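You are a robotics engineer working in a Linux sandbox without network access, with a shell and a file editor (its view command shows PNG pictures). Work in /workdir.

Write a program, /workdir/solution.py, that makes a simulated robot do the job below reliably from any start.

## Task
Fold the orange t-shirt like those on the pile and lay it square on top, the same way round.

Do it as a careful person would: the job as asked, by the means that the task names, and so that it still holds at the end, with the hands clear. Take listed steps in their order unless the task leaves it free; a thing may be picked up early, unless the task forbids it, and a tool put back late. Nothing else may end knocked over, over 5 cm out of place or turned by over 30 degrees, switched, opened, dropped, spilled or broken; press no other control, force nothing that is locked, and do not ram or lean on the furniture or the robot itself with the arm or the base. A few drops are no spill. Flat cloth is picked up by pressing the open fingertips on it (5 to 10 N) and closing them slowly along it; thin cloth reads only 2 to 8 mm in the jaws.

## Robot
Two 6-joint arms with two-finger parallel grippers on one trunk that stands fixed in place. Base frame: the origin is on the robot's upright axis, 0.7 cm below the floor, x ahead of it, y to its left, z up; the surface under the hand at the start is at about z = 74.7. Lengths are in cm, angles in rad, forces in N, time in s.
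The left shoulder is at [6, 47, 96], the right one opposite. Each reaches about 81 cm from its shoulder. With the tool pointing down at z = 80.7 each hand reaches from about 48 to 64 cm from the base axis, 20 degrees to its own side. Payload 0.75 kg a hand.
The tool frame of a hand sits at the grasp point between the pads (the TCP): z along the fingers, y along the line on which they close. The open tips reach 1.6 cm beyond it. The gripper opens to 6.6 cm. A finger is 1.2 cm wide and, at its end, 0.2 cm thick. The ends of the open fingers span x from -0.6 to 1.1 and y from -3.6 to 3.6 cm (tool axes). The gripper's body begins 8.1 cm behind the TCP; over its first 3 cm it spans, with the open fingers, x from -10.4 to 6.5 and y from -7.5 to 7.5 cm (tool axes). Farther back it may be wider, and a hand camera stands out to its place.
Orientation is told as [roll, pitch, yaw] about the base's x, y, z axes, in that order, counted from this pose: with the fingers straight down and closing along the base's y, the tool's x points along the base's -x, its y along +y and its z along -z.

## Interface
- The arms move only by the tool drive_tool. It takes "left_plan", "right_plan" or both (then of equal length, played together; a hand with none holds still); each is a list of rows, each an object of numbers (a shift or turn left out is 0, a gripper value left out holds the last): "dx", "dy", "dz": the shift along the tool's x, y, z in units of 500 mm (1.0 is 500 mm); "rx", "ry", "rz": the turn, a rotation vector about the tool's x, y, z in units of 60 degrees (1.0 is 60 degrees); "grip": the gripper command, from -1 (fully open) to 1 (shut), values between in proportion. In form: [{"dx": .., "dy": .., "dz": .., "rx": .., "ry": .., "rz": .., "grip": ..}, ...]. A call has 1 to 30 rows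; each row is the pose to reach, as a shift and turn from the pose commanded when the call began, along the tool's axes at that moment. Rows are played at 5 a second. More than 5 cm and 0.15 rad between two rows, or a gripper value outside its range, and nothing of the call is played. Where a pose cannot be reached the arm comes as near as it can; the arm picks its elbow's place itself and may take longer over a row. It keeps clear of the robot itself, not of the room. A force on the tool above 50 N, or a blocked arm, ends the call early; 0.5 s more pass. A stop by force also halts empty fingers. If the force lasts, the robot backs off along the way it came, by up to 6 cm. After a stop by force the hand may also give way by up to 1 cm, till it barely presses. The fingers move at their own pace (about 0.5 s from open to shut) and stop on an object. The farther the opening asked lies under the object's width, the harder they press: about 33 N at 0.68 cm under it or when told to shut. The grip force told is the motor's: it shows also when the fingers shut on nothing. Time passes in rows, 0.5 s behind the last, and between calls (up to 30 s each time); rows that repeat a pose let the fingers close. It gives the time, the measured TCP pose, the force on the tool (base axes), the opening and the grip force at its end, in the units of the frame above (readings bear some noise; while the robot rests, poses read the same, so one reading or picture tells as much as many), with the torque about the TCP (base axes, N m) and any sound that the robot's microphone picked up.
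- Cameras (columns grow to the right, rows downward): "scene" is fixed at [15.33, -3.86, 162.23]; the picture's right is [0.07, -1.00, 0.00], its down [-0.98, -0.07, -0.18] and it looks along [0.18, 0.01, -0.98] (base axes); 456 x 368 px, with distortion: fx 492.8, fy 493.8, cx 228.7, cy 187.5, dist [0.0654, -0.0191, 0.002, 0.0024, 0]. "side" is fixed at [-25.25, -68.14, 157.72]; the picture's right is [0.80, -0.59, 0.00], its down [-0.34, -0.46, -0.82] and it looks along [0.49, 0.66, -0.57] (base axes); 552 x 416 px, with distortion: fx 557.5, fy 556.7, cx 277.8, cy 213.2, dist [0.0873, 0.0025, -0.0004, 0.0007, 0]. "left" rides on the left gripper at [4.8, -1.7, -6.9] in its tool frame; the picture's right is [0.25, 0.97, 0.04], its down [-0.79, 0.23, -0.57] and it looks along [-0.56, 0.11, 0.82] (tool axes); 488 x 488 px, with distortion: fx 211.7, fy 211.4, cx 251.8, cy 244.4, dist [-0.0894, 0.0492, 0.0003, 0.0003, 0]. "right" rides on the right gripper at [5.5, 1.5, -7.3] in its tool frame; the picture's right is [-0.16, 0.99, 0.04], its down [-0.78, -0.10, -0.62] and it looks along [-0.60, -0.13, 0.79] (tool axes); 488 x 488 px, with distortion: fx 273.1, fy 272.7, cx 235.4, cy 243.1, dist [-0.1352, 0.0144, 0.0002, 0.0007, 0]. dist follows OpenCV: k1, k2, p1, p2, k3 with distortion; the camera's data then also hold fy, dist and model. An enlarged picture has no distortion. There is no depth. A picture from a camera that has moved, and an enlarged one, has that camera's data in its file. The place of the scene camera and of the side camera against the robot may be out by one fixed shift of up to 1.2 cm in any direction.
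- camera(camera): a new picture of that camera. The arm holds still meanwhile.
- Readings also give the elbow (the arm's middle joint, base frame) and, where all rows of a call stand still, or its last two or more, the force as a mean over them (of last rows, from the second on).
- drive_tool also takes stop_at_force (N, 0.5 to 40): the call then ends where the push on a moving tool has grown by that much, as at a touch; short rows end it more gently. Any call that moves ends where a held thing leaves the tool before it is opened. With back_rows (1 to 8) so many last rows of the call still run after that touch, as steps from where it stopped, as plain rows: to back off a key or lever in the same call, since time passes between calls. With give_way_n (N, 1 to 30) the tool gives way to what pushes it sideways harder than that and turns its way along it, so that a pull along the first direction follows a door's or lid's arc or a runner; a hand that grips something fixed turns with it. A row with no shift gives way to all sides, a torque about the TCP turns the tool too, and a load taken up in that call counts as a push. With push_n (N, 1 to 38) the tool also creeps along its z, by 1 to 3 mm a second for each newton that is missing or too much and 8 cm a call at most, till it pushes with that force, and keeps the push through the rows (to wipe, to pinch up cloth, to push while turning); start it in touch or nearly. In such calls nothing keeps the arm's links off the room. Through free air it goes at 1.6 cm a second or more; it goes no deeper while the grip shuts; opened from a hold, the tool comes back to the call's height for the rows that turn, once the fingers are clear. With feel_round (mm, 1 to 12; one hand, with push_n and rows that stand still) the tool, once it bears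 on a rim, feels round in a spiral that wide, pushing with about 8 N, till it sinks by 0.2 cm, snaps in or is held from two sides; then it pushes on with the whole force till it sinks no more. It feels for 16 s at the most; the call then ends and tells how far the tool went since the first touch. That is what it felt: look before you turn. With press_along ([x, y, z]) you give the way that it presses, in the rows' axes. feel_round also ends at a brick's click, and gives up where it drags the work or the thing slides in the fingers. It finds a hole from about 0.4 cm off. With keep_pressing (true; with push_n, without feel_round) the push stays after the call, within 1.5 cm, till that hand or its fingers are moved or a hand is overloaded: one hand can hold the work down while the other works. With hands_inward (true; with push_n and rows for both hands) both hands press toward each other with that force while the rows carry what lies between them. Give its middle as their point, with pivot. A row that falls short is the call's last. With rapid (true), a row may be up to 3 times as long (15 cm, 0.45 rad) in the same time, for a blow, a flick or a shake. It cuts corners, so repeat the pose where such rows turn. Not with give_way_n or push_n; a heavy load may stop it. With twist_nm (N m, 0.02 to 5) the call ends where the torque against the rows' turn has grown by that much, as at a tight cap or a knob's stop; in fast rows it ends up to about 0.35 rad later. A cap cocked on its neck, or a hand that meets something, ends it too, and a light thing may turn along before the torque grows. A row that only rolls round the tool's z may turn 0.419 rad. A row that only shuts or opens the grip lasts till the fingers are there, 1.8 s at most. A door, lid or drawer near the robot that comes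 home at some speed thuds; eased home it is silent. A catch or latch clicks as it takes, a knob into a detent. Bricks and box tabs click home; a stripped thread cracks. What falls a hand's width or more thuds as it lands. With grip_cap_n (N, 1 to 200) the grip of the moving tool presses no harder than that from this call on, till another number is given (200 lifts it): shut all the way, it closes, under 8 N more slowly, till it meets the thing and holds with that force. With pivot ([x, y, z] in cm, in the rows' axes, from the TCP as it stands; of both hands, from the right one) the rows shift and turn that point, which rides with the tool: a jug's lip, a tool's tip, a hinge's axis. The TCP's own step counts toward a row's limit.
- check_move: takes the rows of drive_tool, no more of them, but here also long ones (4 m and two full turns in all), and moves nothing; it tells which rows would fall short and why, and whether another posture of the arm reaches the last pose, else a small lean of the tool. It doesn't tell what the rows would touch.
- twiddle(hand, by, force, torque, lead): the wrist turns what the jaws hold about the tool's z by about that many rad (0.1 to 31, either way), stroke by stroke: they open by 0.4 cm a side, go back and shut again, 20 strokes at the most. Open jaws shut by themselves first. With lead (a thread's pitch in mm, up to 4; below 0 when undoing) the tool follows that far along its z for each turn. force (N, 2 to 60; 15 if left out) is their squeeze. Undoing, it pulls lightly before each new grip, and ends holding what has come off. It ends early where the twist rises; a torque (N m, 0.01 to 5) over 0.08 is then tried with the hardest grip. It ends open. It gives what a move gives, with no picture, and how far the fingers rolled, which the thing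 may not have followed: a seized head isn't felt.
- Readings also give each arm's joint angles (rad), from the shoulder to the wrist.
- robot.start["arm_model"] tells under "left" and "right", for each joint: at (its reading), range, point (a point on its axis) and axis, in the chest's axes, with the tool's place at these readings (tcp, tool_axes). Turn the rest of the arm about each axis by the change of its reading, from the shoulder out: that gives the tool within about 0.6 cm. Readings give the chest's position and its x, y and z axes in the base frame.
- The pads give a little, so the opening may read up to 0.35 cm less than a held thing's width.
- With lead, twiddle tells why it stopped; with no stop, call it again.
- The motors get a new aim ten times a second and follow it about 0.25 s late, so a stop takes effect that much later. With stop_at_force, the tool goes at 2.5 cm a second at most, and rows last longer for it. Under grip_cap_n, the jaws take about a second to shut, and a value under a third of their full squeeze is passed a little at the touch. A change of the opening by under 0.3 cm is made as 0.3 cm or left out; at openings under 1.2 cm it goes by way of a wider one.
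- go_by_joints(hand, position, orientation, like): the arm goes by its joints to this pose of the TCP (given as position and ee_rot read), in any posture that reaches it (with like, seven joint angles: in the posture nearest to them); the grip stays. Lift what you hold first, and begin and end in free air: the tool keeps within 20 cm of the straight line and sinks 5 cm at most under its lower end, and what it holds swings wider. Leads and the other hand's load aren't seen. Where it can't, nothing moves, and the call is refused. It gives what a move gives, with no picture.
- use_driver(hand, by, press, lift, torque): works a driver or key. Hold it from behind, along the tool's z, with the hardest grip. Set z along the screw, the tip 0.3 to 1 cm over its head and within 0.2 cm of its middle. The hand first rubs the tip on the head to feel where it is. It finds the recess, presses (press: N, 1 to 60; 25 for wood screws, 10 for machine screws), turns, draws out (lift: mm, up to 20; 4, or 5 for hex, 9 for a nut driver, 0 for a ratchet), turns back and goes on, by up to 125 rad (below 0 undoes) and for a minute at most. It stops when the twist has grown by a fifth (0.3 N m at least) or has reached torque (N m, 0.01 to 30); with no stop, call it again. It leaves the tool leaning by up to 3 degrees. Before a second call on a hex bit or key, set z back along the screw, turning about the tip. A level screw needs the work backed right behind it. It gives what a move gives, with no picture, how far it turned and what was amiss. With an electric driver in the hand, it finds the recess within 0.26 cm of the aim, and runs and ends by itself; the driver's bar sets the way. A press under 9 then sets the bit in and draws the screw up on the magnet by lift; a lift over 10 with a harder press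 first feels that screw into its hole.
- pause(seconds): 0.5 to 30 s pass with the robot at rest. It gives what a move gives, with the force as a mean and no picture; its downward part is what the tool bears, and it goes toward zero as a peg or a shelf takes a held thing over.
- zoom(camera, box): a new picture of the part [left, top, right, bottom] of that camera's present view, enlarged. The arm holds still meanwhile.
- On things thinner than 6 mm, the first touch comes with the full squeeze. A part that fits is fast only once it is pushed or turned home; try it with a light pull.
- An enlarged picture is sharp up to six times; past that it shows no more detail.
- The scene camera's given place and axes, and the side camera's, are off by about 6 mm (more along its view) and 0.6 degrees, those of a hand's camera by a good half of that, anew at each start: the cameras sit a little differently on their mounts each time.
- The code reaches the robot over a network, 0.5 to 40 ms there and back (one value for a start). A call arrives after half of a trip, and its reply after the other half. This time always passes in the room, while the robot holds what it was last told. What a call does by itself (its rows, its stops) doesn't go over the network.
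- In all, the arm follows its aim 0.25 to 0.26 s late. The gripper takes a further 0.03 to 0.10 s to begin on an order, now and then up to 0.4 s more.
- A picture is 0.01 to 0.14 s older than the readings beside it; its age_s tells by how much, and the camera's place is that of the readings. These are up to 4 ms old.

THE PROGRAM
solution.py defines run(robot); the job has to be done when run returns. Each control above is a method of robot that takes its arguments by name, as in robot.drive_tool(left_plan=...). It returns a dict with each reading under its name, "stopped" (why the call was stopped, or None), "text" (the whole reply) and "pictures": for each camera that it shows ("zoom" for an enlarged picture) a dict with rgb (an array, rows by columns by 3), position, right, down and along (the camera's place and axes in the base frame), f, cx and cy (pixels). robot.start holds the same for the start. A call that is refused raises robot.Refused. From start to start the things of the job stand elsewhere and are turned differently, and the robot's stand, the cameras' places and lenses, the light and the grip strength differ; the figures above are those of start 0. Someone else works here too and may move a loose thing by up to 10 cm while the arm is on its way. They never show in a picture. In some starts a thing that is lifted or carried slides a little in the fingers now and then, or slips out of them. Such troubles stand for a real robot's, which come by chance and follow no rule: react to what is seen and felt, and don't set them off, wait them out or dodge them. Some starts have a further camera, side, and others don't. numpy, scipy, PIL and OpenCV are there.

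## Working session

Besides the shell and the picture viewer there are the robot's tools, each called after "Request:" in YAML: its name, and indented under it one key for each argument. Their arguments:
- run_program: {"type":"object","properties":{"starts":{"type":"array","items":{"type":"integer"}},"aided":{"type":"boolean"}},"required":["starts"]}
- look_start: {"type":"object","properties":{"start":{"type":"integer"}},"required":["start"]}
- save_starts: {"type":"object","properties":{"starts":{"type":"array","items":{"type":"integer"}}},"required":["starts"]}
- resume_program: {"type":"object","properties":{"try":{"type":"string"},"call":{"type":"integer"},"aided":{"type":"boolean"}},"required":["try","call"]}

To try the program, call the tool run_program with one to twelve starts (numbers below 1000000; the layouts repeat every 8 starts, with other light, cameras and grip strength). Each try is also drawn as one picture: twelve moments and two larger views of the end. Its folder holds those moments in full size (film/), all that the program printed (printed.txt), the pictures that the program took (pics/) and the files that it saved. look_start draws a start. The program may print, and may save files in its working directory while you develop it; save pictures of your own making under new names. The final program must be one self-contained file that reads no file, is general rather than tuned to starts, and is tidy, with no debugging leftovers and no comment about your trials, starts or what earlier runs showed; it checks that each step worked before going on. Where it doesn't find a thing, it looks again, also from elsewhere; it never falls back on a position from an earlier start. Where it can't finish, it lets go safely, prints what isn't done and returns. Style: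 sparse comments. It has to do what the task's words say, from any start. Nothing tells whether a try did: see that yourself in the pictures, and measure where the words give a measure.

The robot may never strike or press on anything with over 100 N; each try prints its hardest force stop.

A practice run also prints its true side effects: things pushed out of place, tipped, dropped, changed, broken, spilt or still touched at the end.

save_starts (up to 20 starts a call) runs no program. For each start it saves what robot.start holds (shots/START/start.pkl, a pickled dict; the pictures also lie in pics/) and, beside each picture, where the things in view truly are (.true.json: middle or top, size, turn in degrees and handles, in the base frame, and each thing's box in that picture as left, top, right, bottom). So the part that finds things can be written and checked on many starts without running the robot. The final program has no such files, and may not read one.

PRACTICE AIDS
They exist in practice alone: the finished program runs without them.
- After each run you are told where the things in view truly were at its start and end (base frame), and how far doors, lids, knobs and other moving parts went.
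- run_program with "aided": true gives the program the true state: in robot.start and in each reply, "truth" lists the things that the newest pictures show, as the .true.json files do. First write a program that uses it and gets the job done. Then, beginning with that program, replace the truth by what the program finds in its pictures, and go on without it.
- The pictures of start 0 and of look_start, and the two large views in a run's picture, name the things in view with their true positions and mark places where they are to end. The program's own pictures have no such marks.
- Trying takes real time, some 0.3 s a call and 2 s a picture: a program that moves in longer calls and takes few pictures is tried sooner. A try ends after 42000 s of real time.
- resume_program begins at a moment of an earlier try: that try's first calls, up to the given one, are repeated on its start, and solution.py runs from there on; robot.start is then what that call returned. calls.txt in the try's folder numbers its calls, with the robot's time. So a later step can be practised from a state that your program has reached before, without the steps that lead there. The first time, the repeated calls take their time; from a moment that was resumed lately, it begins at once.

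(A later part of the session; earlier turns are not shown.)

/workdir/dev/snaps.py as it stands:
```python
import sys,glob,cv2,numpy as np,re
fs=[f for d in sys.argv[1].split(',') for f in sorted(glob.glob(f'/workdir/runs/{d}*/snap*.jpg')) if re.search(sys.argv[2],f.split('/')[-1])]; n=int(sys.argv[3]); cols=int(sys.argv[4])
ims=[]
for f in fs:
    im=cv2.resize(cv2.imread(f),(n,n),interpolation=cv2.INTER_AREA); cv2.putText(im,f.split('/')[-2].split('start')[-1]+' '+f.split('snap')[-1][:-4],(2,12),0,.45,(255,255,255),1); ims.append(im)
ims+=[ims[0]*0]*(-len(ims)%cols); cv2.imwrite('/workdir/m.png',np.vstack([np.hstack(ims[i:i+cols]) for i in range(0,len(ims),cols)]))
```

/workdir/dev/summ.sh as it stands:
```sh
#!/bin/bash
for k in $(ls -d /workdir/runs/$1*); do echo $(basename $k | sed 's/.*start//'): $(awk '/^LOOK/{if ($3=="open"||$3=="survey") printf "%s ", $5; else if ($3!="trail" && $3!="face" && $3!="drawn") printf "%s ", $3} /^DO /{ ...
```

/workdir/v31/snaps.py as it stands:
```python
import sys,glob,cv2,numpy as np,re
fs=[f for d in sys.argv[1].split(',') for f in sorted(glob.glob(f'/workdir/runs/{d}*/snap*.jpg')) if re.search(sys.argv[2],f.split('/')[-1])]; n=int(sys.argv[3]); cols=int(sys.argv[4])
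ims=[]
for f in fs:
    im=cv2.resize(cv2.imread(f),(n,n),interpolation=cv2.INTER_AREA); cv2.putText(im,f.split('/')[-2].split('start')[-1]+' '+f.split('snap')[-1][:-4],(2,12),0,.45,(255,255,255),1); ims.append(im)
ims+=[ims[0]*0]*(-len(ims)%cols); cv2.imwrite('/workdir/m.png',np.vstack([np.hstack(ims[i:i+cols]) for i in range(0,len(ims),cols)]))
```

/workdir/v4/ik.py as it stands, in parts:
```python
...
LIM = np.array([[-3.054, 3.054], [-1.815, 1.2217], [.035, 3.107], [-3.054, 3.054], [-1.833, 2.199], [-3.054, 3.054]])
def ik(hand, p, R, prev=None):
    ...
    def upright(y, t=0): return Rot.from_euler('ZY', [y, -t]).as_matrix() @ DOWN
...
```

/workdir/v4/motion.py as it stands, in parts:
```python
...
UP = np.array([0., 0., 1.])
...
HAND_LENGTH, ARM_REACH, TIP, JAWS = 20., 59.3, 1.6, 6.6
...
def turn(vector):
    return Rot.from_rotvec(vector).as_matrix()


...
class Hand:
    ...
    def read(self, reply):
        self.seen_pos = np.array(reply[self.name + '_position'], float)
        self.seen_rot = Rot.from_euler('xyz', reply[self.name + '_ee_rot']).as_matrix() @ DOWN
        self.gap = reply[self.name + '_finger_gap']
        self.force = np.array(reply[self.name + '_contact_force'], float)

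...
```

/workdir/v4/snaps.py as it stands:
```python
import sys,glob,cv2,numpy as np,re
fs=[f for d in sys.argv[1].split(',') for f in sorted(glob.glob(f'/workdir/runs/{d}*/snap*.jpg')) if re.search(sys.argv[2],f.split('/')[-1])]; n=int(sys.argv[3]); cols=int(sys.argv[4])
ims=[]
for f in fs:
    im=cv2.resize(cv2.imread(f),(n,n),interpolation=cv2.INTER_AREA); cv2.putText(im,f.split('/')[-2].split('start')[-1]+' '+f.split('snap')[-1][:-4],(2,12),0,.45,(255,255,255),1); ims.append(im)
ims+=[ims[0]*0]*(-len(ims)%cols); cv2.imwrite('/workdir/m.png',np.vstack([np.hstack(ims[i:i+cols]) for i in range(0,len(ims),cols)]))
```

View /workdir/m.png

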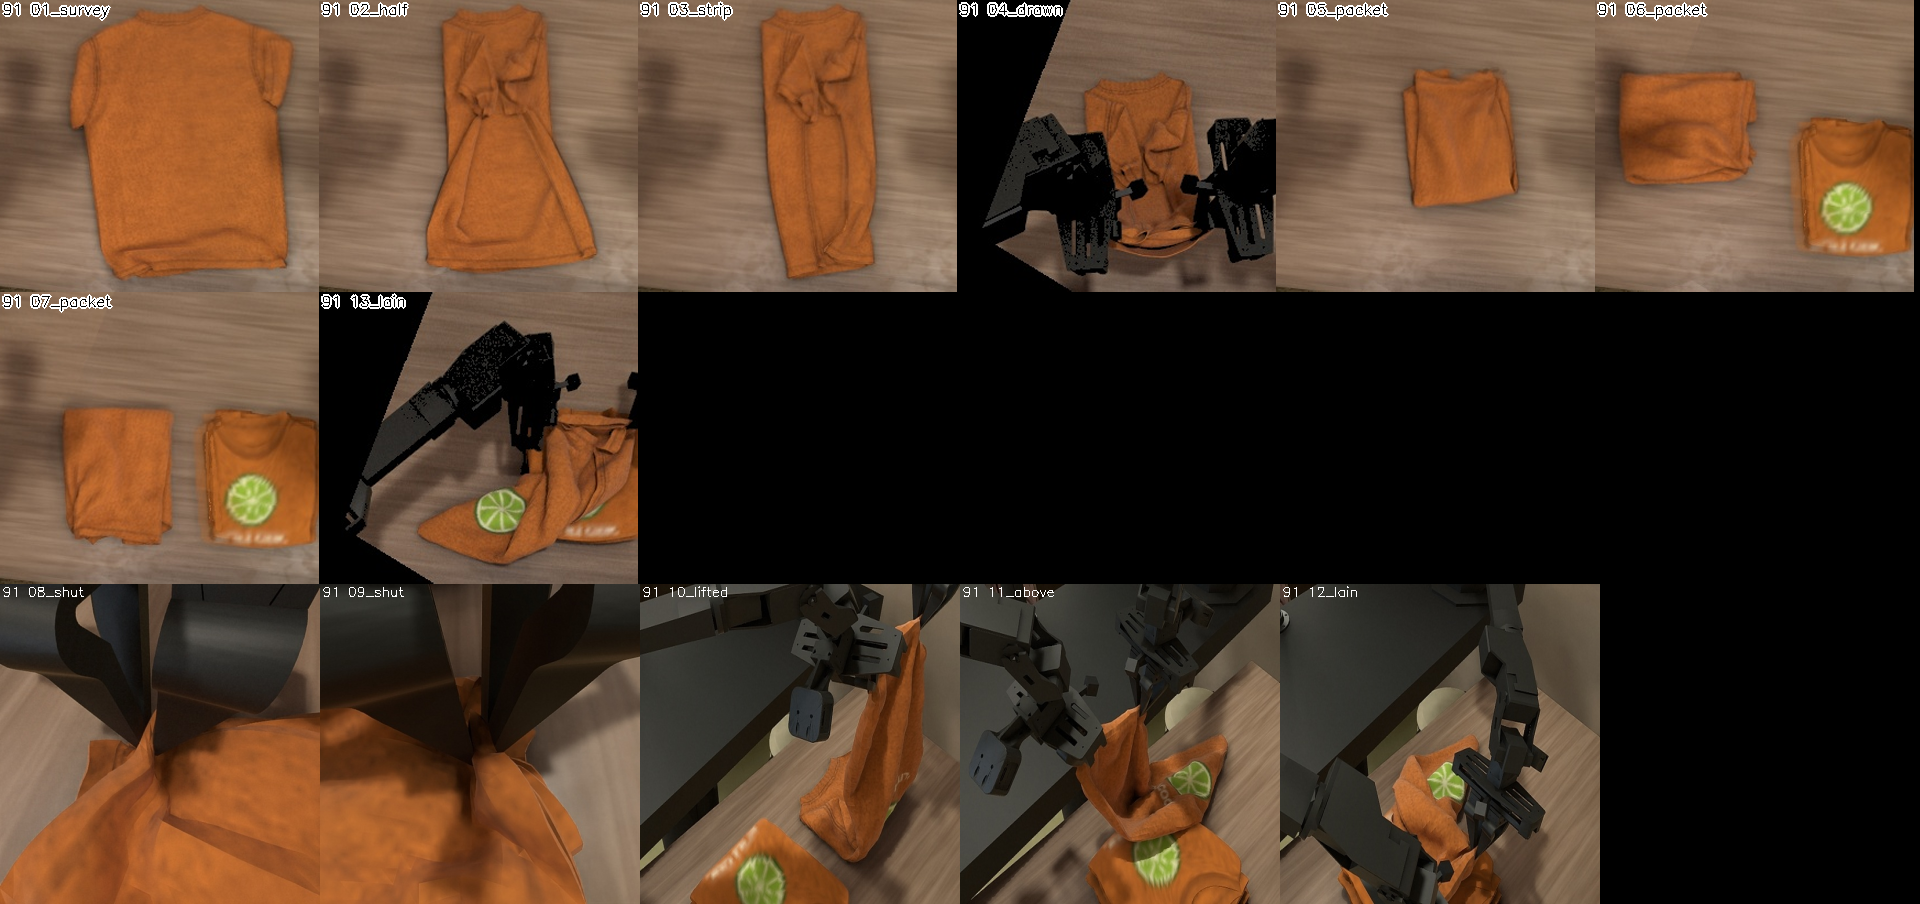

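```bash
cd /workdir/dev; ./summ.sh 041; ./summ.sh 040; sed -n '/def lay_on_pile/,/def overhang/p' ../v31/stack.py; grep -n "def " ../v31/stack.py
```

```text
80: 306 room L 487 L 1134 L 1123 L 1232 H 1616 fold half [MISSED] half [MISSED] half strip [SETBACK the sides are not folded to width] 1013 L 521 L 1280 H 1680 fold half [SETBACK the first side is not folded straight] 1193 L 521 L 1062 C 1281 H 1714 fold half strip [SETBACK the sides are not folded to width] 819 L 598 [FAILED out of time] 72min
81: 376 room L 631 L 1233 L 1113 C 1231 H across 1735 fold half strip packet packet [MISSED] packet [SETBACK the shirt is not folded to size] 449 room L 393 L 1641 H 1715 fold half [MISSED] half strip packet packet [MISSED] packet [SETBACK the shirt is not folded to size] 479 [FAILED out of time] 72min
82: 327 room L 474 L 1423 H across [SETBACK the hem corners do not lie free] 859 L [SETBACK a hand has no hold of the cloth] 832 L 511 L 1003 L 1202 H 1604 fold half strip [SETBACK the sides are not folded to width] 609 L 630 L 1068 C 1248 H 1583 H 1500 H 1470 C 1206 H 1578 H 1508 [FAILED out of time] 70min
83: 275 L 491 L 962 L 1242 C 1209 H 1642 fold half strip packet packet packet top pushed pushed pushed [DONE] 52min
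84: 323 room L [SETBACK a hand has no hold of the cloth] 337 L 623 L 965 L 1231 H across 1624 fold half [SETBACK an arm could not get to the cloth] 1247 L 909 L 1281 H 1626 H 1621 fold half strip packet packet packet top pushed pushed pushed [DONE] 71min
85: 318 room L 561 L 1235 H [SETBACK a hand has no hold of the cloth] 1605 H across 1702 fold half [SETBACK the first side is not folded straight] 1146 L 1422 H 1697 fold half strip packet packet packet [MISSED] packet packet packet packet [MISSED] packet packet packet top pushed pushed [DONE] 64min
86: 273 room L 476 L 1074 C 1246 H across 1644 fold [SETBACK a hand has no hold of the cloth] 1529 H 1576 fold [SETBACK a hand has no hold of the cloth] 1497 H 1663 fold [SETBACK a hand has no hold of the cloth] 1559 L 724 L 1060 L 1266 H 1516 fold half strip packet packet packet top pushed pushed [DONE] 75min
87: 256 L 535 L 850 C 954 L [SETBACK a hand has no hold of the cloth] 942 L 1087 L 1219 C 1253 H across 1686 fold half [SETBACK the first side is not folded straight] 1162 L 452 L 1567 H 1805 fold half [MISSED] half [MISSED] half [SETBACK a hand has no hold of the cloth] 1179 L 622 L 1278 [FAILED out of time] 72min
88: 306 room L 534 L 948 C 1206 H across 1619 fold half [SETBACK the first side is not folded straight] 1092 L 458 L 1230 L 1053 C 1220 H across 1638 fold half strip [SETBACK the sides are not folded to width] 882 L 608 L 1325 C 1077 C 1474 [FAILED out of time] 71min
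89: 373 room L 749 L 944 L 1325 L 1191 H 1725 fold half strip packet packet top pushed pushed [FAILED the pile is not back in its place] 52min
91: 275 L 448 L 1210 C 1270 H across 1637 fold half [SETBACK the first side is not folded straight] 1344 L 501 L [SETBACK an arm could not follow] 495 L 523 L 1063 L [SETBACK a hand has no hold of the cloth] 454 L 556 L 1151 C 1258 H across 1642 fold half strip packet packet packet top pushed pushed [DONE] 80min
95: 260 L 433 L 989 L 1083 L 937 L 1128 C 1257 H 1612 H 1602 fold half [SETBACK an arm could not get to the cloth] 1205 L 531 L 1210 C 1260 H across 1617 fold half strip packet packet top pushed [FAILED the pile is not back in its place] 76min
64: 300 room L 583 L 596 L 1206 C 1234 H 1592 fold [SETBACK an arm could not get to the cloth] 1591 fold [SETBACK an arm could not get to the cloth] 1591 fold [SETBACK an arm could not get to the cloth] 1591 fold [SETBACK an arm could not get to the cloth] 1592 fold [SETBACK an arm could not get to the cloth] 1591 fold [SETBACK an arm could not get to the cloth] 1593 fold [SETBACK an arm could not get to the cloth] 1594 fold [SETBACK an arm could not get to the cloth] 1592 fold [SETBACK an arm could not get to the cloth] 1592 fold [SETBACK an arm could not get to the cloth] 1593 fold [SETBACK an arm could not get to the cloth] 1594 fold [SETBACK an arm could not get to the cloth] 1592 fold [SETBACK an arm could not get to the cloth] 1592 fold [SETBACK an arm could not get to the cloth] 1593 fold [SETBACK an arm could not get to the cloth] 1592 fold [SETBACK an arm could not get to the cloth] 1592 fold [SETBACK an arm could not get to the cloth] 1593 fold [SETBACK an arm could not get to the cloth] 1593 fold [SETBACK an arm could not get to the cloth] 1591 fold [SETBACK an arm could not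 get to the cloth] 1594 fold [SETBACK an arm could not get to the cloth] 1592 fold [SETBACK an arm could not get to the cloth] 1592 fold [SETBACK an arm could not get to the cloth] 1593 fold [SETBACK an arm could not get to the cloth] 1591 fold [SETBACK an arm could not get to the cloth] 1593 [FAILED the shirt is not folded] 52min
65: 377 room L 632 L 1245 C 1284 H across 1709 H 1704 fold [SETBACK a hand has no hold of the cloth] 1645 fold half strip packet packet [SETBACK the shirt is not folded to size] 491 [FAILED out of time] 64min
66: 330 room L 545 L 1377 C 1225 H across [SETBACK an arm could not get to the cloth] 804 L 980 L 1205 H across 1562 [FAILED out of time] 62min
67: 277 L 530 L 1044 L 1222 H 1680 H across 1672 fold [SETBACK an arm could not get to the cloth] 1672 fold [SETBACK an arm could not get to the cloth] 1673 fold [SETBACK an arm could not get to the cloth] 1674 fold [SETBACK an arm could not get to the cloth] 1673 fold [SETBACK an arm could not get to the cloth] 1672 fold [SETBACK an arm could not get to the cloth] 1671 fold [SETBACK an arm could not get to the cloth] 1672 fold [SETBACK an arm could not get to the cloth] 1675 fold [SETBACK an arm could not get to the cloth] 1674 fold [SETBACK an arm could not get to the cloth] 1672 fold [SETBACK an arm could not get to the cloth] 1673 fold [SETBACK an arm could not get to the cloth] 1670 fold [SETBACK an arm could not get to the cloth] 1675 fold [SETBACK an arm could not get to the cloth] 1673 fold [SETBACK an arm could not get to the cloth] 1672 fold [SETBACK an arm could not get to the cloth] 1674 fold [SETBACK an arm could not get to the cloth] 1675 fold [SETBACK an arm could not get to the cloth] 1674 fold [SETBACK an arm could not get to the cloth] 1673 fold [SETBACK an arm could not get to the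 cloth] 1673 fold [SETBACK an arm could not get to the cloth] 1674 fold [SETBACK an arm could not get to the cloth] 1674 fold [SETBACK an arm could not get to the cloth] 1672 fold [SETBACK an arm could not get to the cloth] 1672 fold [SETBACK an arm could not get to the cloth] 1673 [FAILED the shirt is not folded] 53min
68: 327 room room room L [SETBACK a hand has no hold of the cloth] 325 L 534 L 1061 C 1260 H across [SETBACK a hand has no hold of the cloth] 822 L 570 L [SETBACK a hand has no hold of the cloth] 430 L 597 [FAILED out of time] 59min
69: 316 room L 503 L 1385 H 1720 C 1623 room C 628 L 1308 [FAILED out of time] 59min
70: 270 room L 668 L 860 L 969 L 1029 C 1258 H 1636 H 1650 [FAILED out of time] 57min
71: 256 L [SETBACK a hand has no hold of the cloth] 269 L [SETBACK a hand has no hold of the cloth] 298 L 422 L 977 L 1275 [SETBACK a hand has no hold of the cloth] 1267 H 1512 H 1600 fold [SETBACK an arm could not get to the cloth] 1600 fold [SETBACK an arm could not get to the cloth] 1600 fold [SETBACK an arm could not get to the cloth] 1600 fold [SETBACK an arm could not get to the cloth] 1602 fold [SETBACK an arm could not get to the cloth] 1599 fold [SETBACK an arm could not get to the cloth] 1600 fold [SETBACK an arm could not get to the cloth] 1600 fold [SETBACK an arm could not get to the cloth] 1601 fold [SETBACK an arm could not get to the cloth] 1601 fold [SETBACK an arm could not get to the cloth] 1601 fold [SETBACK an arm could not get to the cloth] 1601 fold [SETBACK an arm could not get to the cloth] 1599 fold [SETBACK an arm could not get to the cloth] 1599 fold [SETBACK an arm could not get to the cloth] 1600 fold [SETBACK an arm could not get to the cloth] 1601 fold [SETBACK an arm could not get to the cloth] 1601 fold [SETBACK an arm could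 not get to the cloth] 1601 fold [SETBACK an arm could not get to the cloth] 1602 fold [SETBACK an arm could not get to the cloth] 1599 fold [SETBACK an arm could not get to the cloth] 1600 fold [SETBACK an arm could not get to the cloth] 1599 [FAILED out of time] 55min
74: 326 room L 548 L 1028 L 1100 C 1088 L 1191 C 1230 H across 1616 [FAILED out of time] 59min
77: 306 room L 546 L 1217 H across [SETBACK a hand has no hold of the cloth] 905 L 405 L 977 L 1183 C 1264 [FAILED out of time] 59min
78: 277 room L 582 L 1601 H 1574 H across 1693 fold [SETBACK an arm could not get to the cloth] 1693 fold [SETBACK an arm could not get to the cloth] 1694 fold [SETBACK an arm could not get to the cloth] 1697 fold [SETBACK an arm could not get to the cloth] 1696 fold [SETBACK an arm could not get to the cloth] 1696 fold [SETBACK an arm could not get to the cloth] 1692 fold [SETBACK an arm could not get to the cloth] 1694 fold [SETBACK an arm could not get to the cloth] 1696 fold [SETBACK an arm could not get to the cloth] 1692 fold [SETBACK an arm could not get to the cloth] 1693 fold [SETBACK an arm could not get to the cloth] 1693 fold [SETBACK an arm could not get to the cloth] 1695 fold [SETBACK an arm could not get to the cloth] 1694 fold [SETBACK an arm could not get to the cloth] 1697 fold [SETBACK an arm could not get to the cloth] 1694 fold [SETBACK an arm could not get to the cloth] 1694 fold [SETBACK an arm could not get to the cloth] 1694 fold [SETBACK an arm could not get to the cloth] 1695 fold [SETBACK an arm could not get to the cloth] 1695 fold [SETBACK an arm could not get to the cloth] 1695 fold [SETBACK an arm could not get to the cloth] 1695 fold [SETBACK an arm could not get to the cloth] 1694 fold [SETBACK an arm could not get to the cloth] 1695 fold [SETBACK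 an arm could not get to the cloth] 1695 fold [SETBACK an arm could not get to the cloth] 1694 fold [SETBACK an arm could not get to the cloth] 1695 [FAILED the shirt is not folded] 43min
79: 266 L 751 L 1231 C 1290 H across 1655 fold [SETBACK an arm could not get to the cloth] 1657 fold [SETBACK an arm could not get to the cloth] 1655 fold [SETBACK an arm could not get to the cloth] 1655 fold [SETBACK an arm could not get to the cloth] 1655 fold [SETBACK an arm could not get to the cloth] 1656 fold [SETBACK an arm could not get to the cloth] 1655 fold [SETBACK an arm could not get to the cloth] 1655 fold [SETBACK an arm could not get to the cloth] 1655 fold [SETBACK an arm could not get to the cloth] 1657 fold [SETBACK an arm could not get to the cloth] 1656 fold [SETBACK an arm could not get to the cloth] 1658 fold [SETBACK an arm could not get to the cloth] 1657 fold [SETBACK an arm could not get to the cloth] 1655 fold [SETBACK an arm could not get to the cloth] 1656 fold [SETBACK an arm could not get to the cloth] 1655 fold [SETBACK an arm could not get to the cloth] 1656 fold [SETBACK an arm could not get to the cloth] 1655 fold [SETBACK an arm could not get to the cloth] 1655 fold [SETBACK an arm could not get to the cloth] 1655 fold [SETBACK an arm could not get to the cloth] 1655 fold [SETBACK an arm could not get to the cloth] 1654 fold [SETBACK an arm could not get to the cloth] 1654 fold [SETBACK an arm could not get to the cloth] 1655 fold [SETBACK an arm could not get to the cloth] 1656 fold [SETBACK an arm could not get to the cloth] 1656 fold [SETBACK an arm could not get to the cloth] 1655 [FAILED the shirt is not folded] 48min
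    def lay_on_pile(self, pose):
        """The shirt hangs from both ends of its crease; drawn back over the pile, it comes to lie face up."""
        crease, length, width = self.bring_together(pose)
        pile, facing, span, drop = self.pile, crease.angle - np.pi, max(width - 6, 12.4), length - 2.3
        self.rig.move({self.left: [((44, 24, self.z + 26), upright(-1.7))]})
        self.pinch({h: (crease.world([3.2, -h.side * span / 2]), crease.axes[0]) for h in self.hands}, 6,
                   {h: rot for h, (_, rot) in self.holding(crease.world([3, 0]), 0, facing, -.26, span, (.3, .56)).items()}, tries=1)
        self.carry({h: (h.pos + at(crease.axes[0], 6), None) for h in self.hands}, step=1.5)
        self.peek('lifted')  #D
        tips = crease.local([h.fingertips[:2] for h in self.hands])[:, 1]
        span, aside = np.ptp(tips), -tips.mean()
        log('span', span, 'aside', aside)  #D

        def over(place, height, lean):
            return self.holding(pile.centre + [place, aside] @ pile.axes, pile.height + height, pile.angle, lean, span)
        high, edge, first = pile.height + drop + 6, pile.length / 2, [*crease.world([2, 0]), facing + .3]
        self.carry(self.holding(crease.world([8, 0]), 15, facing, -.1, span, (.3, .56)), self.holding(first, high, first[2], 0, span), step=2.5)
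        self.peek('lifted')  #D
        path = np.linspace(first, [*pile.centre + (edge + 5.5) * pile.axes[0], pile.angle], 5)[1:]
        self.carry(*(self.holding(p, high, p[2], 0, span) for p in path), step=2.5)
        self.rig.steer(over(edge + 5.5, drop - 2.5, 0), step=2, rest=1)
        self.check_hold(self.hands)
        self.peek('above')  #D
        self.covered = True
        self.rig.steer(over(edge - 7, drop - 2.7, .2), 1, step=1.5)
        self.rig.steer(over(edge - 15, drop - 8, .25), 1, step=1.5)
        self.peek('half')  #D
        self.rig.steer(over(.4 - drop / 2, 2.5, .25), step=1.5)
        self.peek('lain')  #D
        self.rig.move({h: [(None, None, opening(4)), (h.pos - 4 * h.rot[:, 2] - at(pile.axes[0], 0), None)] for h in self.hands}, step=1)
        self.rig.move({h: [(h.pos + 10 * UP, None)] for h in self.hands})

    def overhang(self):
9:    def packet(self, sight, pose):
23:    def push_course(self, goal):
37:    def push_pile(self, goal):
65:    def slide_pile(self, goal):
71:    def make_room(self, sight):
80:    def bring_together(self, pose):
96:    def return_pile(self):
112:    def holding(self, xy, height, facing, lean, span, tilts=(.4, .4)):
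118:    def lay_on_pile(self, pose):
131:        def over(place, height, lean):
150:    def overhang(self):
```

```bash
cd /workdir/dev; ls ../runs/*/snap*slid* | wc -l; ls ../runs/*/snap*slid* | tr '\n' ' '; python3 snaps.py 0 "slid" 300 6; cp ../m.png ../m1.png;  python3 snaps.py 01,02 "shut" 300 6; python3 - <<'F'
import cv2,numpy as np
a=cv2.imread('/workdir/m1.png'); b=cv2.imread('/workdir/m.png'); print(a.shape,b.shape); cv2.imwrite('/workdir/m.png',np.vstack([a[:600],b[:600]]))
F
```

```text
11
../runs/008_start21/snap27_slid.jpg ../runs/009_start21/snap11_slid.jpg ../runs/009_start21/snap12_slid.jpg ../runs/014_start21/snap12_slid.jpg ../runs/015_start21/snap17_slid.jpg ../runs/019_start21/snap09_slid.jpg ../runs/022_start21/snap11_slid.jpg ../runs/023_start21/snap05_slid.jpg ../runs/038_start57/snap11_slid.jpg ../runs/038_start57/snap12_slid.jpg ../runs/038_start57/snap14_slid.jpg (600, 1800, 3) (600, 1800, 3)
```

View /workdir/m.png

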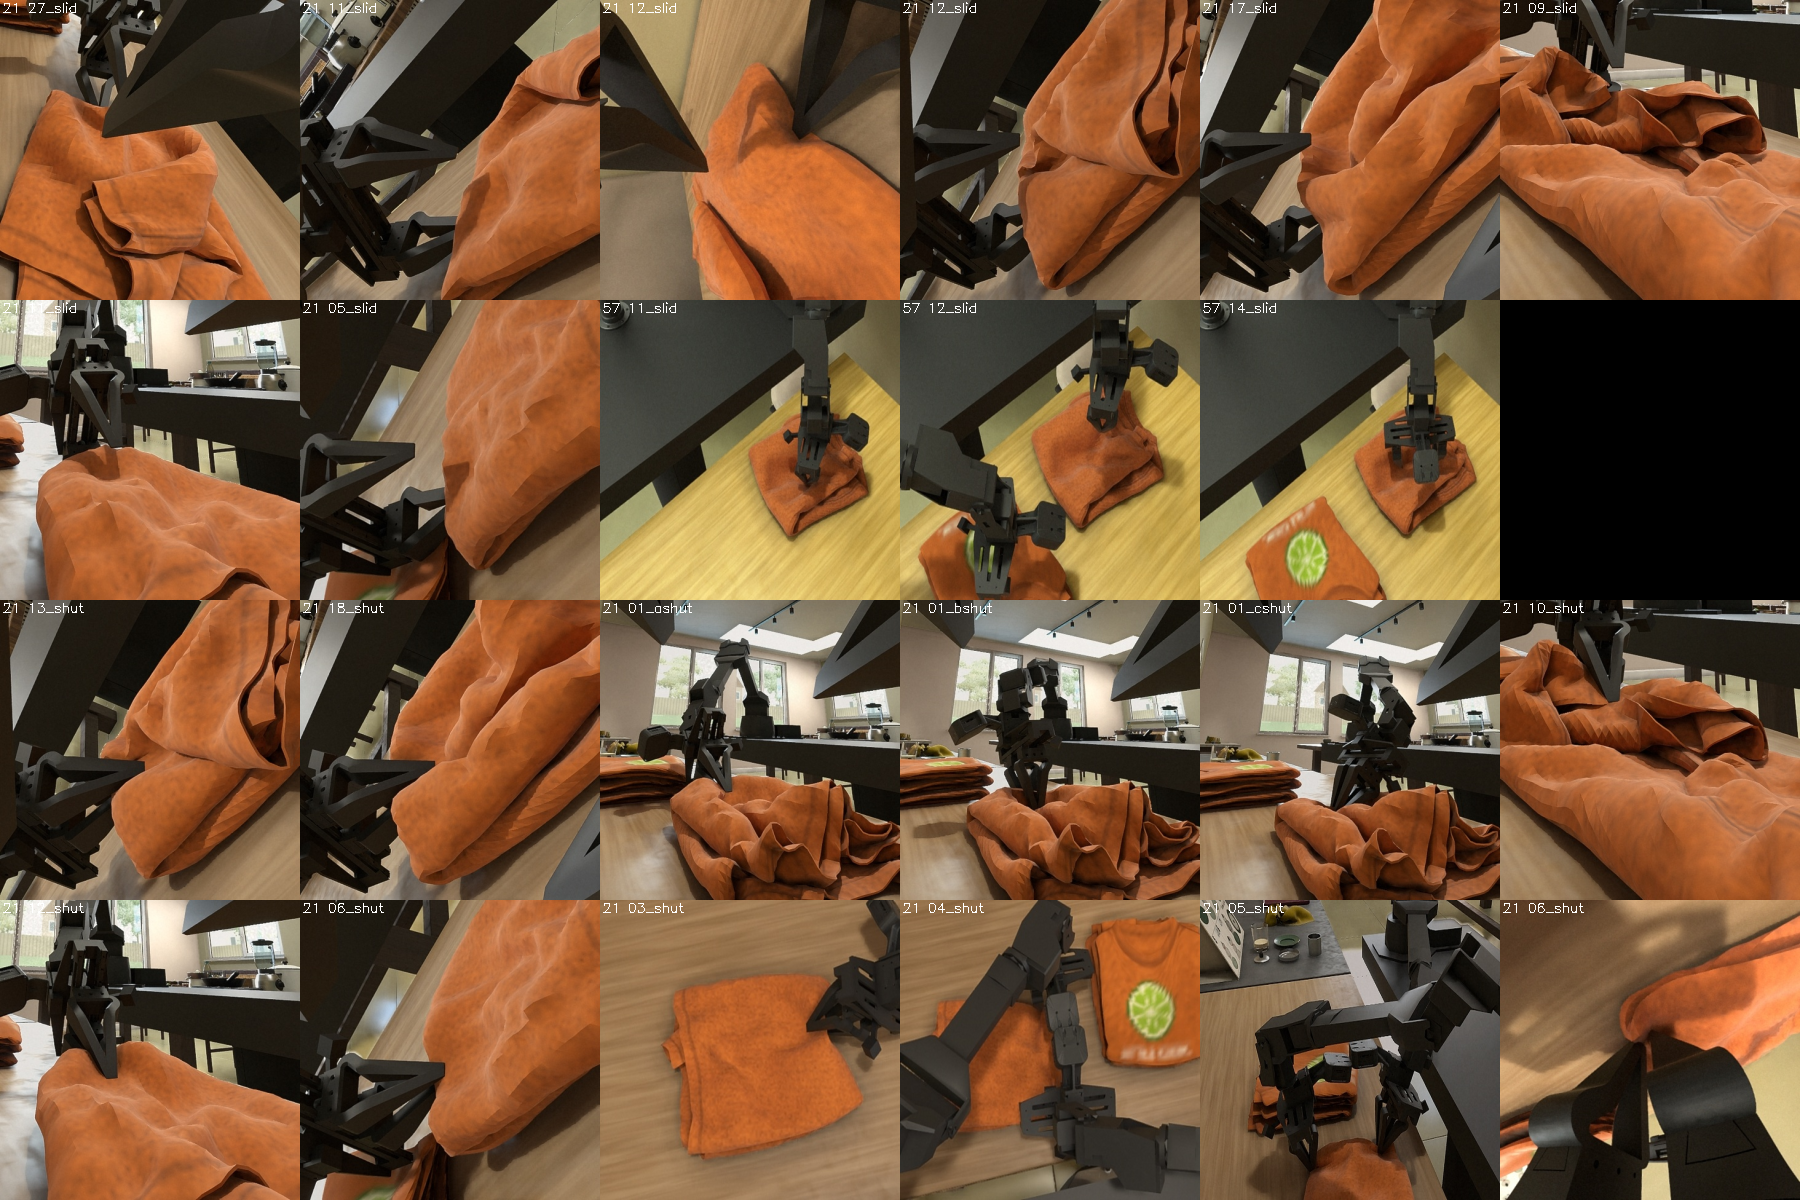

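```bash
cd /workdir/dev; cat ik.py; cat > t_roll.py <<'EOF'
exec(open('/workdir/dev/off.py').read())
sys.path.insert(0,'/workdir/dev'); from ik import ik, LIM
print(LIM.T)
for cam in (1,-1):
  for name,s in (('left',1),('right',-1)):
    print(name,'cam',cam); q=None
    for x,y,h,lean,flip in [(34,20,2.8,1,0),(36,20,8,1.1,.6),(41,20,16,1.2,1.3),(42,20,30,1.3,1.57),(36,0,30,1.3,1.57),(30,-20,28,1.3,1.57),(30,-20,20,1.3,1.57),(40,-20,20,1.3,1.9),(46,-20,15,1.2,2.2),(49,-20,8,1.15,2.5),(49,-20,8,1.15,3)]:
        rot=upright(-s*np.pi/2,lean)@turn((-s*(flip-np.pi/2)+(cam<0)*np.pi)*UP); p=np.array([x,y+s*7,74.5+h])-TIP*rot[:,2]
        q=ik(name,p,rot,q) if q is not None else ik(name,p,rot); print('  ',(x,y,h),flip,q.round(2),'camdir',rot[:,0].round(1),'reach %.1f'%np.linalg.norm(p-20*rot[:,2]-[6,47*s,96]))
EOF
python3 t_roll.py
```

```text
import numpy as np
from scipy.spatial.transform import Rotation as Rot
DOWN = np.diag([-1., 1., -1.]); M0 = Rot.from_euler('y', np.pi / 2).as_matrix().T @ DOWN
LIM = np.array([[-3.054, 3.054], [-1.815, 1.2217], [.035, 3.107], [-3.054, 3.054], [-1.833, 2.199], [-3.054, 3.054]])
def ik(hand, p, R, prev=None):
    w = p - 20 * R[:, 2] - [6, 47 if hand == 'left' else -47, 96]; d = min(np.linalg.norm(w), 60.55); j1 = np.arctan2(w[1], w[0])
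    e = np.arcsin(w[2] / np.linalg.norm(w)); a = np.arccos((30.6**2 + d * d - 900) / (2 * 30.6 * d)); b = np.arccos((900 + d * d - 30.6**2) / (60 * d))
    j2 = 1.375 - e - a; pitch = b - e; j3 = pitch + np.pi / 2 - j2
    q = Rot.from_matrix(Rot.from_euler('ZY', [j1, pitch]).as_matrix().T @ R @ M0.T).as_euler('XYX')
    if prev is not None:
        c = [prev[3:] + (k - prev[3:] + np.pi) % (2 * np.pi) - np.pi for k in (q, np.array([q[0] + np.pi, -q[1], q[2] + np.pi]))]
        q = min(c, key=lambda k: abs(k - prev[3:]).sum())
    return np.array([j1, j2, j3, *q])
if __name__ == '__main__':
    import pickle
    T = pickle.load(open('/workdir/runs/009_start21/track.pkl', 'rb'))
    print(np.abs([ik(t[0], t[3], t[4], np.delete(t[2], 2)) - np.delete(t[2], 2) for t in T]).max(0))
    def upright(y, t=0): return Rot.from_euler('ZY', [y, -t]).as_matrix() @ DOWN
    for (x, y), a in list(zip([(49.4,-36.4),(48.4,-26.4),(41.8,-33.2),(47,-44.6),(38.6,-38),(53.8,-19.7),(50.9,-34.5),(42.7,-45.1)], [24,-36,41,-83,48,-2,18,33])) + [((45, -35), a) for a in (70, 90, 135, 180, -135)]:
        a = np.radians(a); out = []
        for flip in (1, -1):
            for t in (0, .3, .6, .8):
                R = upright(a, t) @ Rot.from_euler('z', -flip * np.pi / 2).as_matrix(); q = ik('right', np.array([x - 17 * np.cos(a), y - 17 * np.sin(a), 84]), R); out.append('%4.1f/%4.1f' % (q[4], q[5]))
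            out.append('|')
        print(round(np.degrees(a)), *out)
[[-3.05 -1.81  0.04 -3.05 -1.83 -3.05]
 [ 3.05  1.22  3.11  3.05  2.2   3.05]]
left cam 1
   (34, 20, 2.8) 0 [-0.07  0.57  2.34 -1.49  1.   -1.85] camdir [ 1.  0. -0.] reach 28.9
   (36, 20, 8) 0.6 [-0.02  0.47  2.29 -1.41  1.13 -2.6 ] camdir [ 0.8  0.3 -0.5] reach 30.2
   (41, 20, 16) 1.3 [ 0.    0.37  2.1  -1.33  1.29 -3.57] camdir [ 0.3  0.3 -0.9] reach 35.1
   (42, 20, 30) 1.57 [ 0.02  0.13  1.95 -1.32  1.46 -4.21] camdir [ 0.   0.3 -1. ] reach 38.7
   (36, 0, 30) 1.57 [-0.57  0.12  1.97 -1.6   0.95 -4.27] camdir [ 0.   0.3 -1. ] reach 38.4
   (30, -20, 28) 1.57 [-1.02  0.45  1.53 -1.74  0.54 -4.35] camdir [ 0.   0.3 -1. ] reach 47.6
   (30, -20, 20) 1.57 [-1.02  0.59  1.61 -2.05  0.6  -3.99] camdir [ 0.   0.3 -1. ] reach 46.2
   (40, -20, 20) 1.9 [-0.86  0.76  1.27 -1.7   0.69 -4.64] camdir [-0.3  0.3 -0.9] reach 52.1
   (46, -20, 15) 2.2 [-0.78  0.98  0.94 -1.4   0.73 -5.22] camdir [-0.6  0.3 -0.8] reach 56.5
   (49, -20, 8) 2.5 [-0.75  1.23  0.64 -1.27  0.77 -5.63] camdir [-0.8  0.2 -0.5] reach 59.1
   (49, -20, 8) 3 [-0.75  1.23  0.64 -1.27  0.77 -6.13] camdir [-1.   0.1 -0.1] reach 59.1
right cam 1
   (34, 20, 2.8) 0 [0.98 0.94 1.35 1.69 0.49 2.66] camdir [ 1. -0. -0.] reach 50.8
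   (36, 20, 8) 0.6 [0.94 0.88 1.35 1.72 0.56 3.24] camdir [ 0.8 -0.3 -0.5] reach 50.7
   (41, 20, 16) 1.3 [0.85 0.83 1.2  1.55 0.66 4.15] camdir [ 0.3 -0.3 -0.9] reach 53.1
   (42, 20, 30) 1.57 [0.83 0.69 1.05 1.36 0.73 4.76] camdir [ 0.  -0.3 -1. ] reach 55.1
   (36, 0, 30) 1.57 [0.57 0.12 1.97 1.6  0.95 4.27] camdir [ 0.  -0.3 -1. ] reach 38.4
   (30, -20, 28) 1.57 [-0.03 -0.19  2.42  1.33  1.43  4.07] camdir [ 0.  -0.3 -1. ] reach 27.0
   (30, -20, 20) 1.57 [-0.03  0.06  2.51  1.39  1.36  3.72] camdir [ 0.  -0.3 -1. ] reach 24.4
   (40, -20, 20) 1.9 [-0.02  0.29  2.14  1.37  1.38  4.2 ] camdir [-0.3 -0.3 -0.9] reach 34.3
   (46, -20, 15) 2.2 [-0.    0.5   1.89  1.31  1.3   4.55] camdir [-0.6 -0.3 -0.8] reach 40.0
   (49, -20, 8) 2.5 [0.01 0.72 1.75 1.3  1.24 4.79] camdir [-0.8 -0.2 -0.5] reach 43.3
   (49, -20, 8) 3 [0.01 0.72 1.75 1.3  1.24 5.29] camdir [-1.  -0.1 -0.1] reach 43.3
left cam -1
   (34, 20, 2.8) 0 [-0.07  0.57  2.34 -1.49  1.    1.29] camdir [-1. -0.  0.] reach 28.9
   (36, 20, 8) 0.6 [-0.02  0.47  2.29 -1.41  1.13  0.55] camdir [-0.8 -0.3  0.5] reach 30.2
   (41, 20, 16) 1.3 [ 0.    0.37  2.1  -1.33  1.29 -0.43] camdir [-0.3 -0.3  0.9] reach 35.1
   (42, 20, 30) 1.57 [ 0.02  0.13  1.95 -1.32  1.46 -1.07] camdir [-0.  -0.3  1. ] reach 38.7
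   (36, 0, 30) 1.57 [-0.57  0.12  1.97 -1.6   0.95 -1.12] camdir [-0.  -0.3  1. ] reach 38.4
   (30, -20, 28) 1.57 [-1.02  0.45  1.53 -1.74  0.54 -1.21] camdir [-0.  -0.3  1. ] reach 47.6
   (30, -20, 20) 1.57 [-1.02  0.59  1.61 -2.05  0.6  -0.85] camdir [-0.  -0.3  1. ] reach 46.2
   (40, -20, 20) 1.9 [-0.86  0.76  1.27 -1.7   0.69 -1.5 ] camdir [ 0.3 -0.3  0.9] reach 52.1
   (46, -20, 15) 2.2 [-0.78  0.98  0.94 -1.4   0.73 -2.08] camdir [ 0.6 -0.3  0.8] reach 56.5
   (49, -20, 8) 2.5 [-0.75  1.23  0.64 -1.27  0.77 -2.49] camdir [ 0.8 -0.2  0.5] reach 59.1
   (49, -20, 8) 3 [-0.75  1.23  0.64 -1.27  0.77 -2.99] camdir [ 1.  -0.1  0.1] reach 59.1
right cam -1
   (34, 20, 2.8) 0 [ 0.98  0.94  1.35  1.69  0.49 -0.48] camdir [-1.  0. -0.] reach 50.8
   (36, 20, 8) 0.6 [0.94 0.88 1.35 1.72 0.56 0.1 ] camdir [-0.8  0.3  0.5] reach 50.7
   (41, 20, 16) 1.3 [0.85 0.83 1.2  1.55 0.66 1.01] camdir [-0.3  0.3  0.9] reach 53.1
   (42, 20, 30) 1.57 [0.83 0.69 1.05 1.36 0.73 1.61] camdir [-0.   0.3  1. ] reach 55.1
   (36, 0, 30) 1.57 [0.57 0.12 1.97 1.6  0.95 1.12] camdir [-0.   0.3  1. ] reach 38.4
   (30, -20, 28) 1.57 [-0.03 -0.19  2.42  1.33  1.43  0.92] camdir [-0.   0.3  1. ] reach 27.0
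   (30, -20, 20) 1.57 [-0.03  0.06  2.51  1.39  1.36  0.58] camdir [-0.   0.3  1. ] reach 24.4
   (40, -20, 20) 1.9 [-0.02  0.29  2.14  1.37  1.38  1.06] camdir [0.3 0.3 0.9] reach 34.3
   (46, -20, 15) 2.2 [-0.    0.5   1.89  1.31  1.3   1.41] camdir [0.6 0.3 0.8] reach 40.0
   (49, -20, 8) 2.5 [0.01 0.72 1.75 1.3  1.24 1.65] camdir [0.8 0.2 0.5] reach 43.3
   (49, -20, 8) 3 [0.01 0.72 1.75 1.3  1.24 2.15] camdir [1.  0.1 0.1] reach 43.3
```

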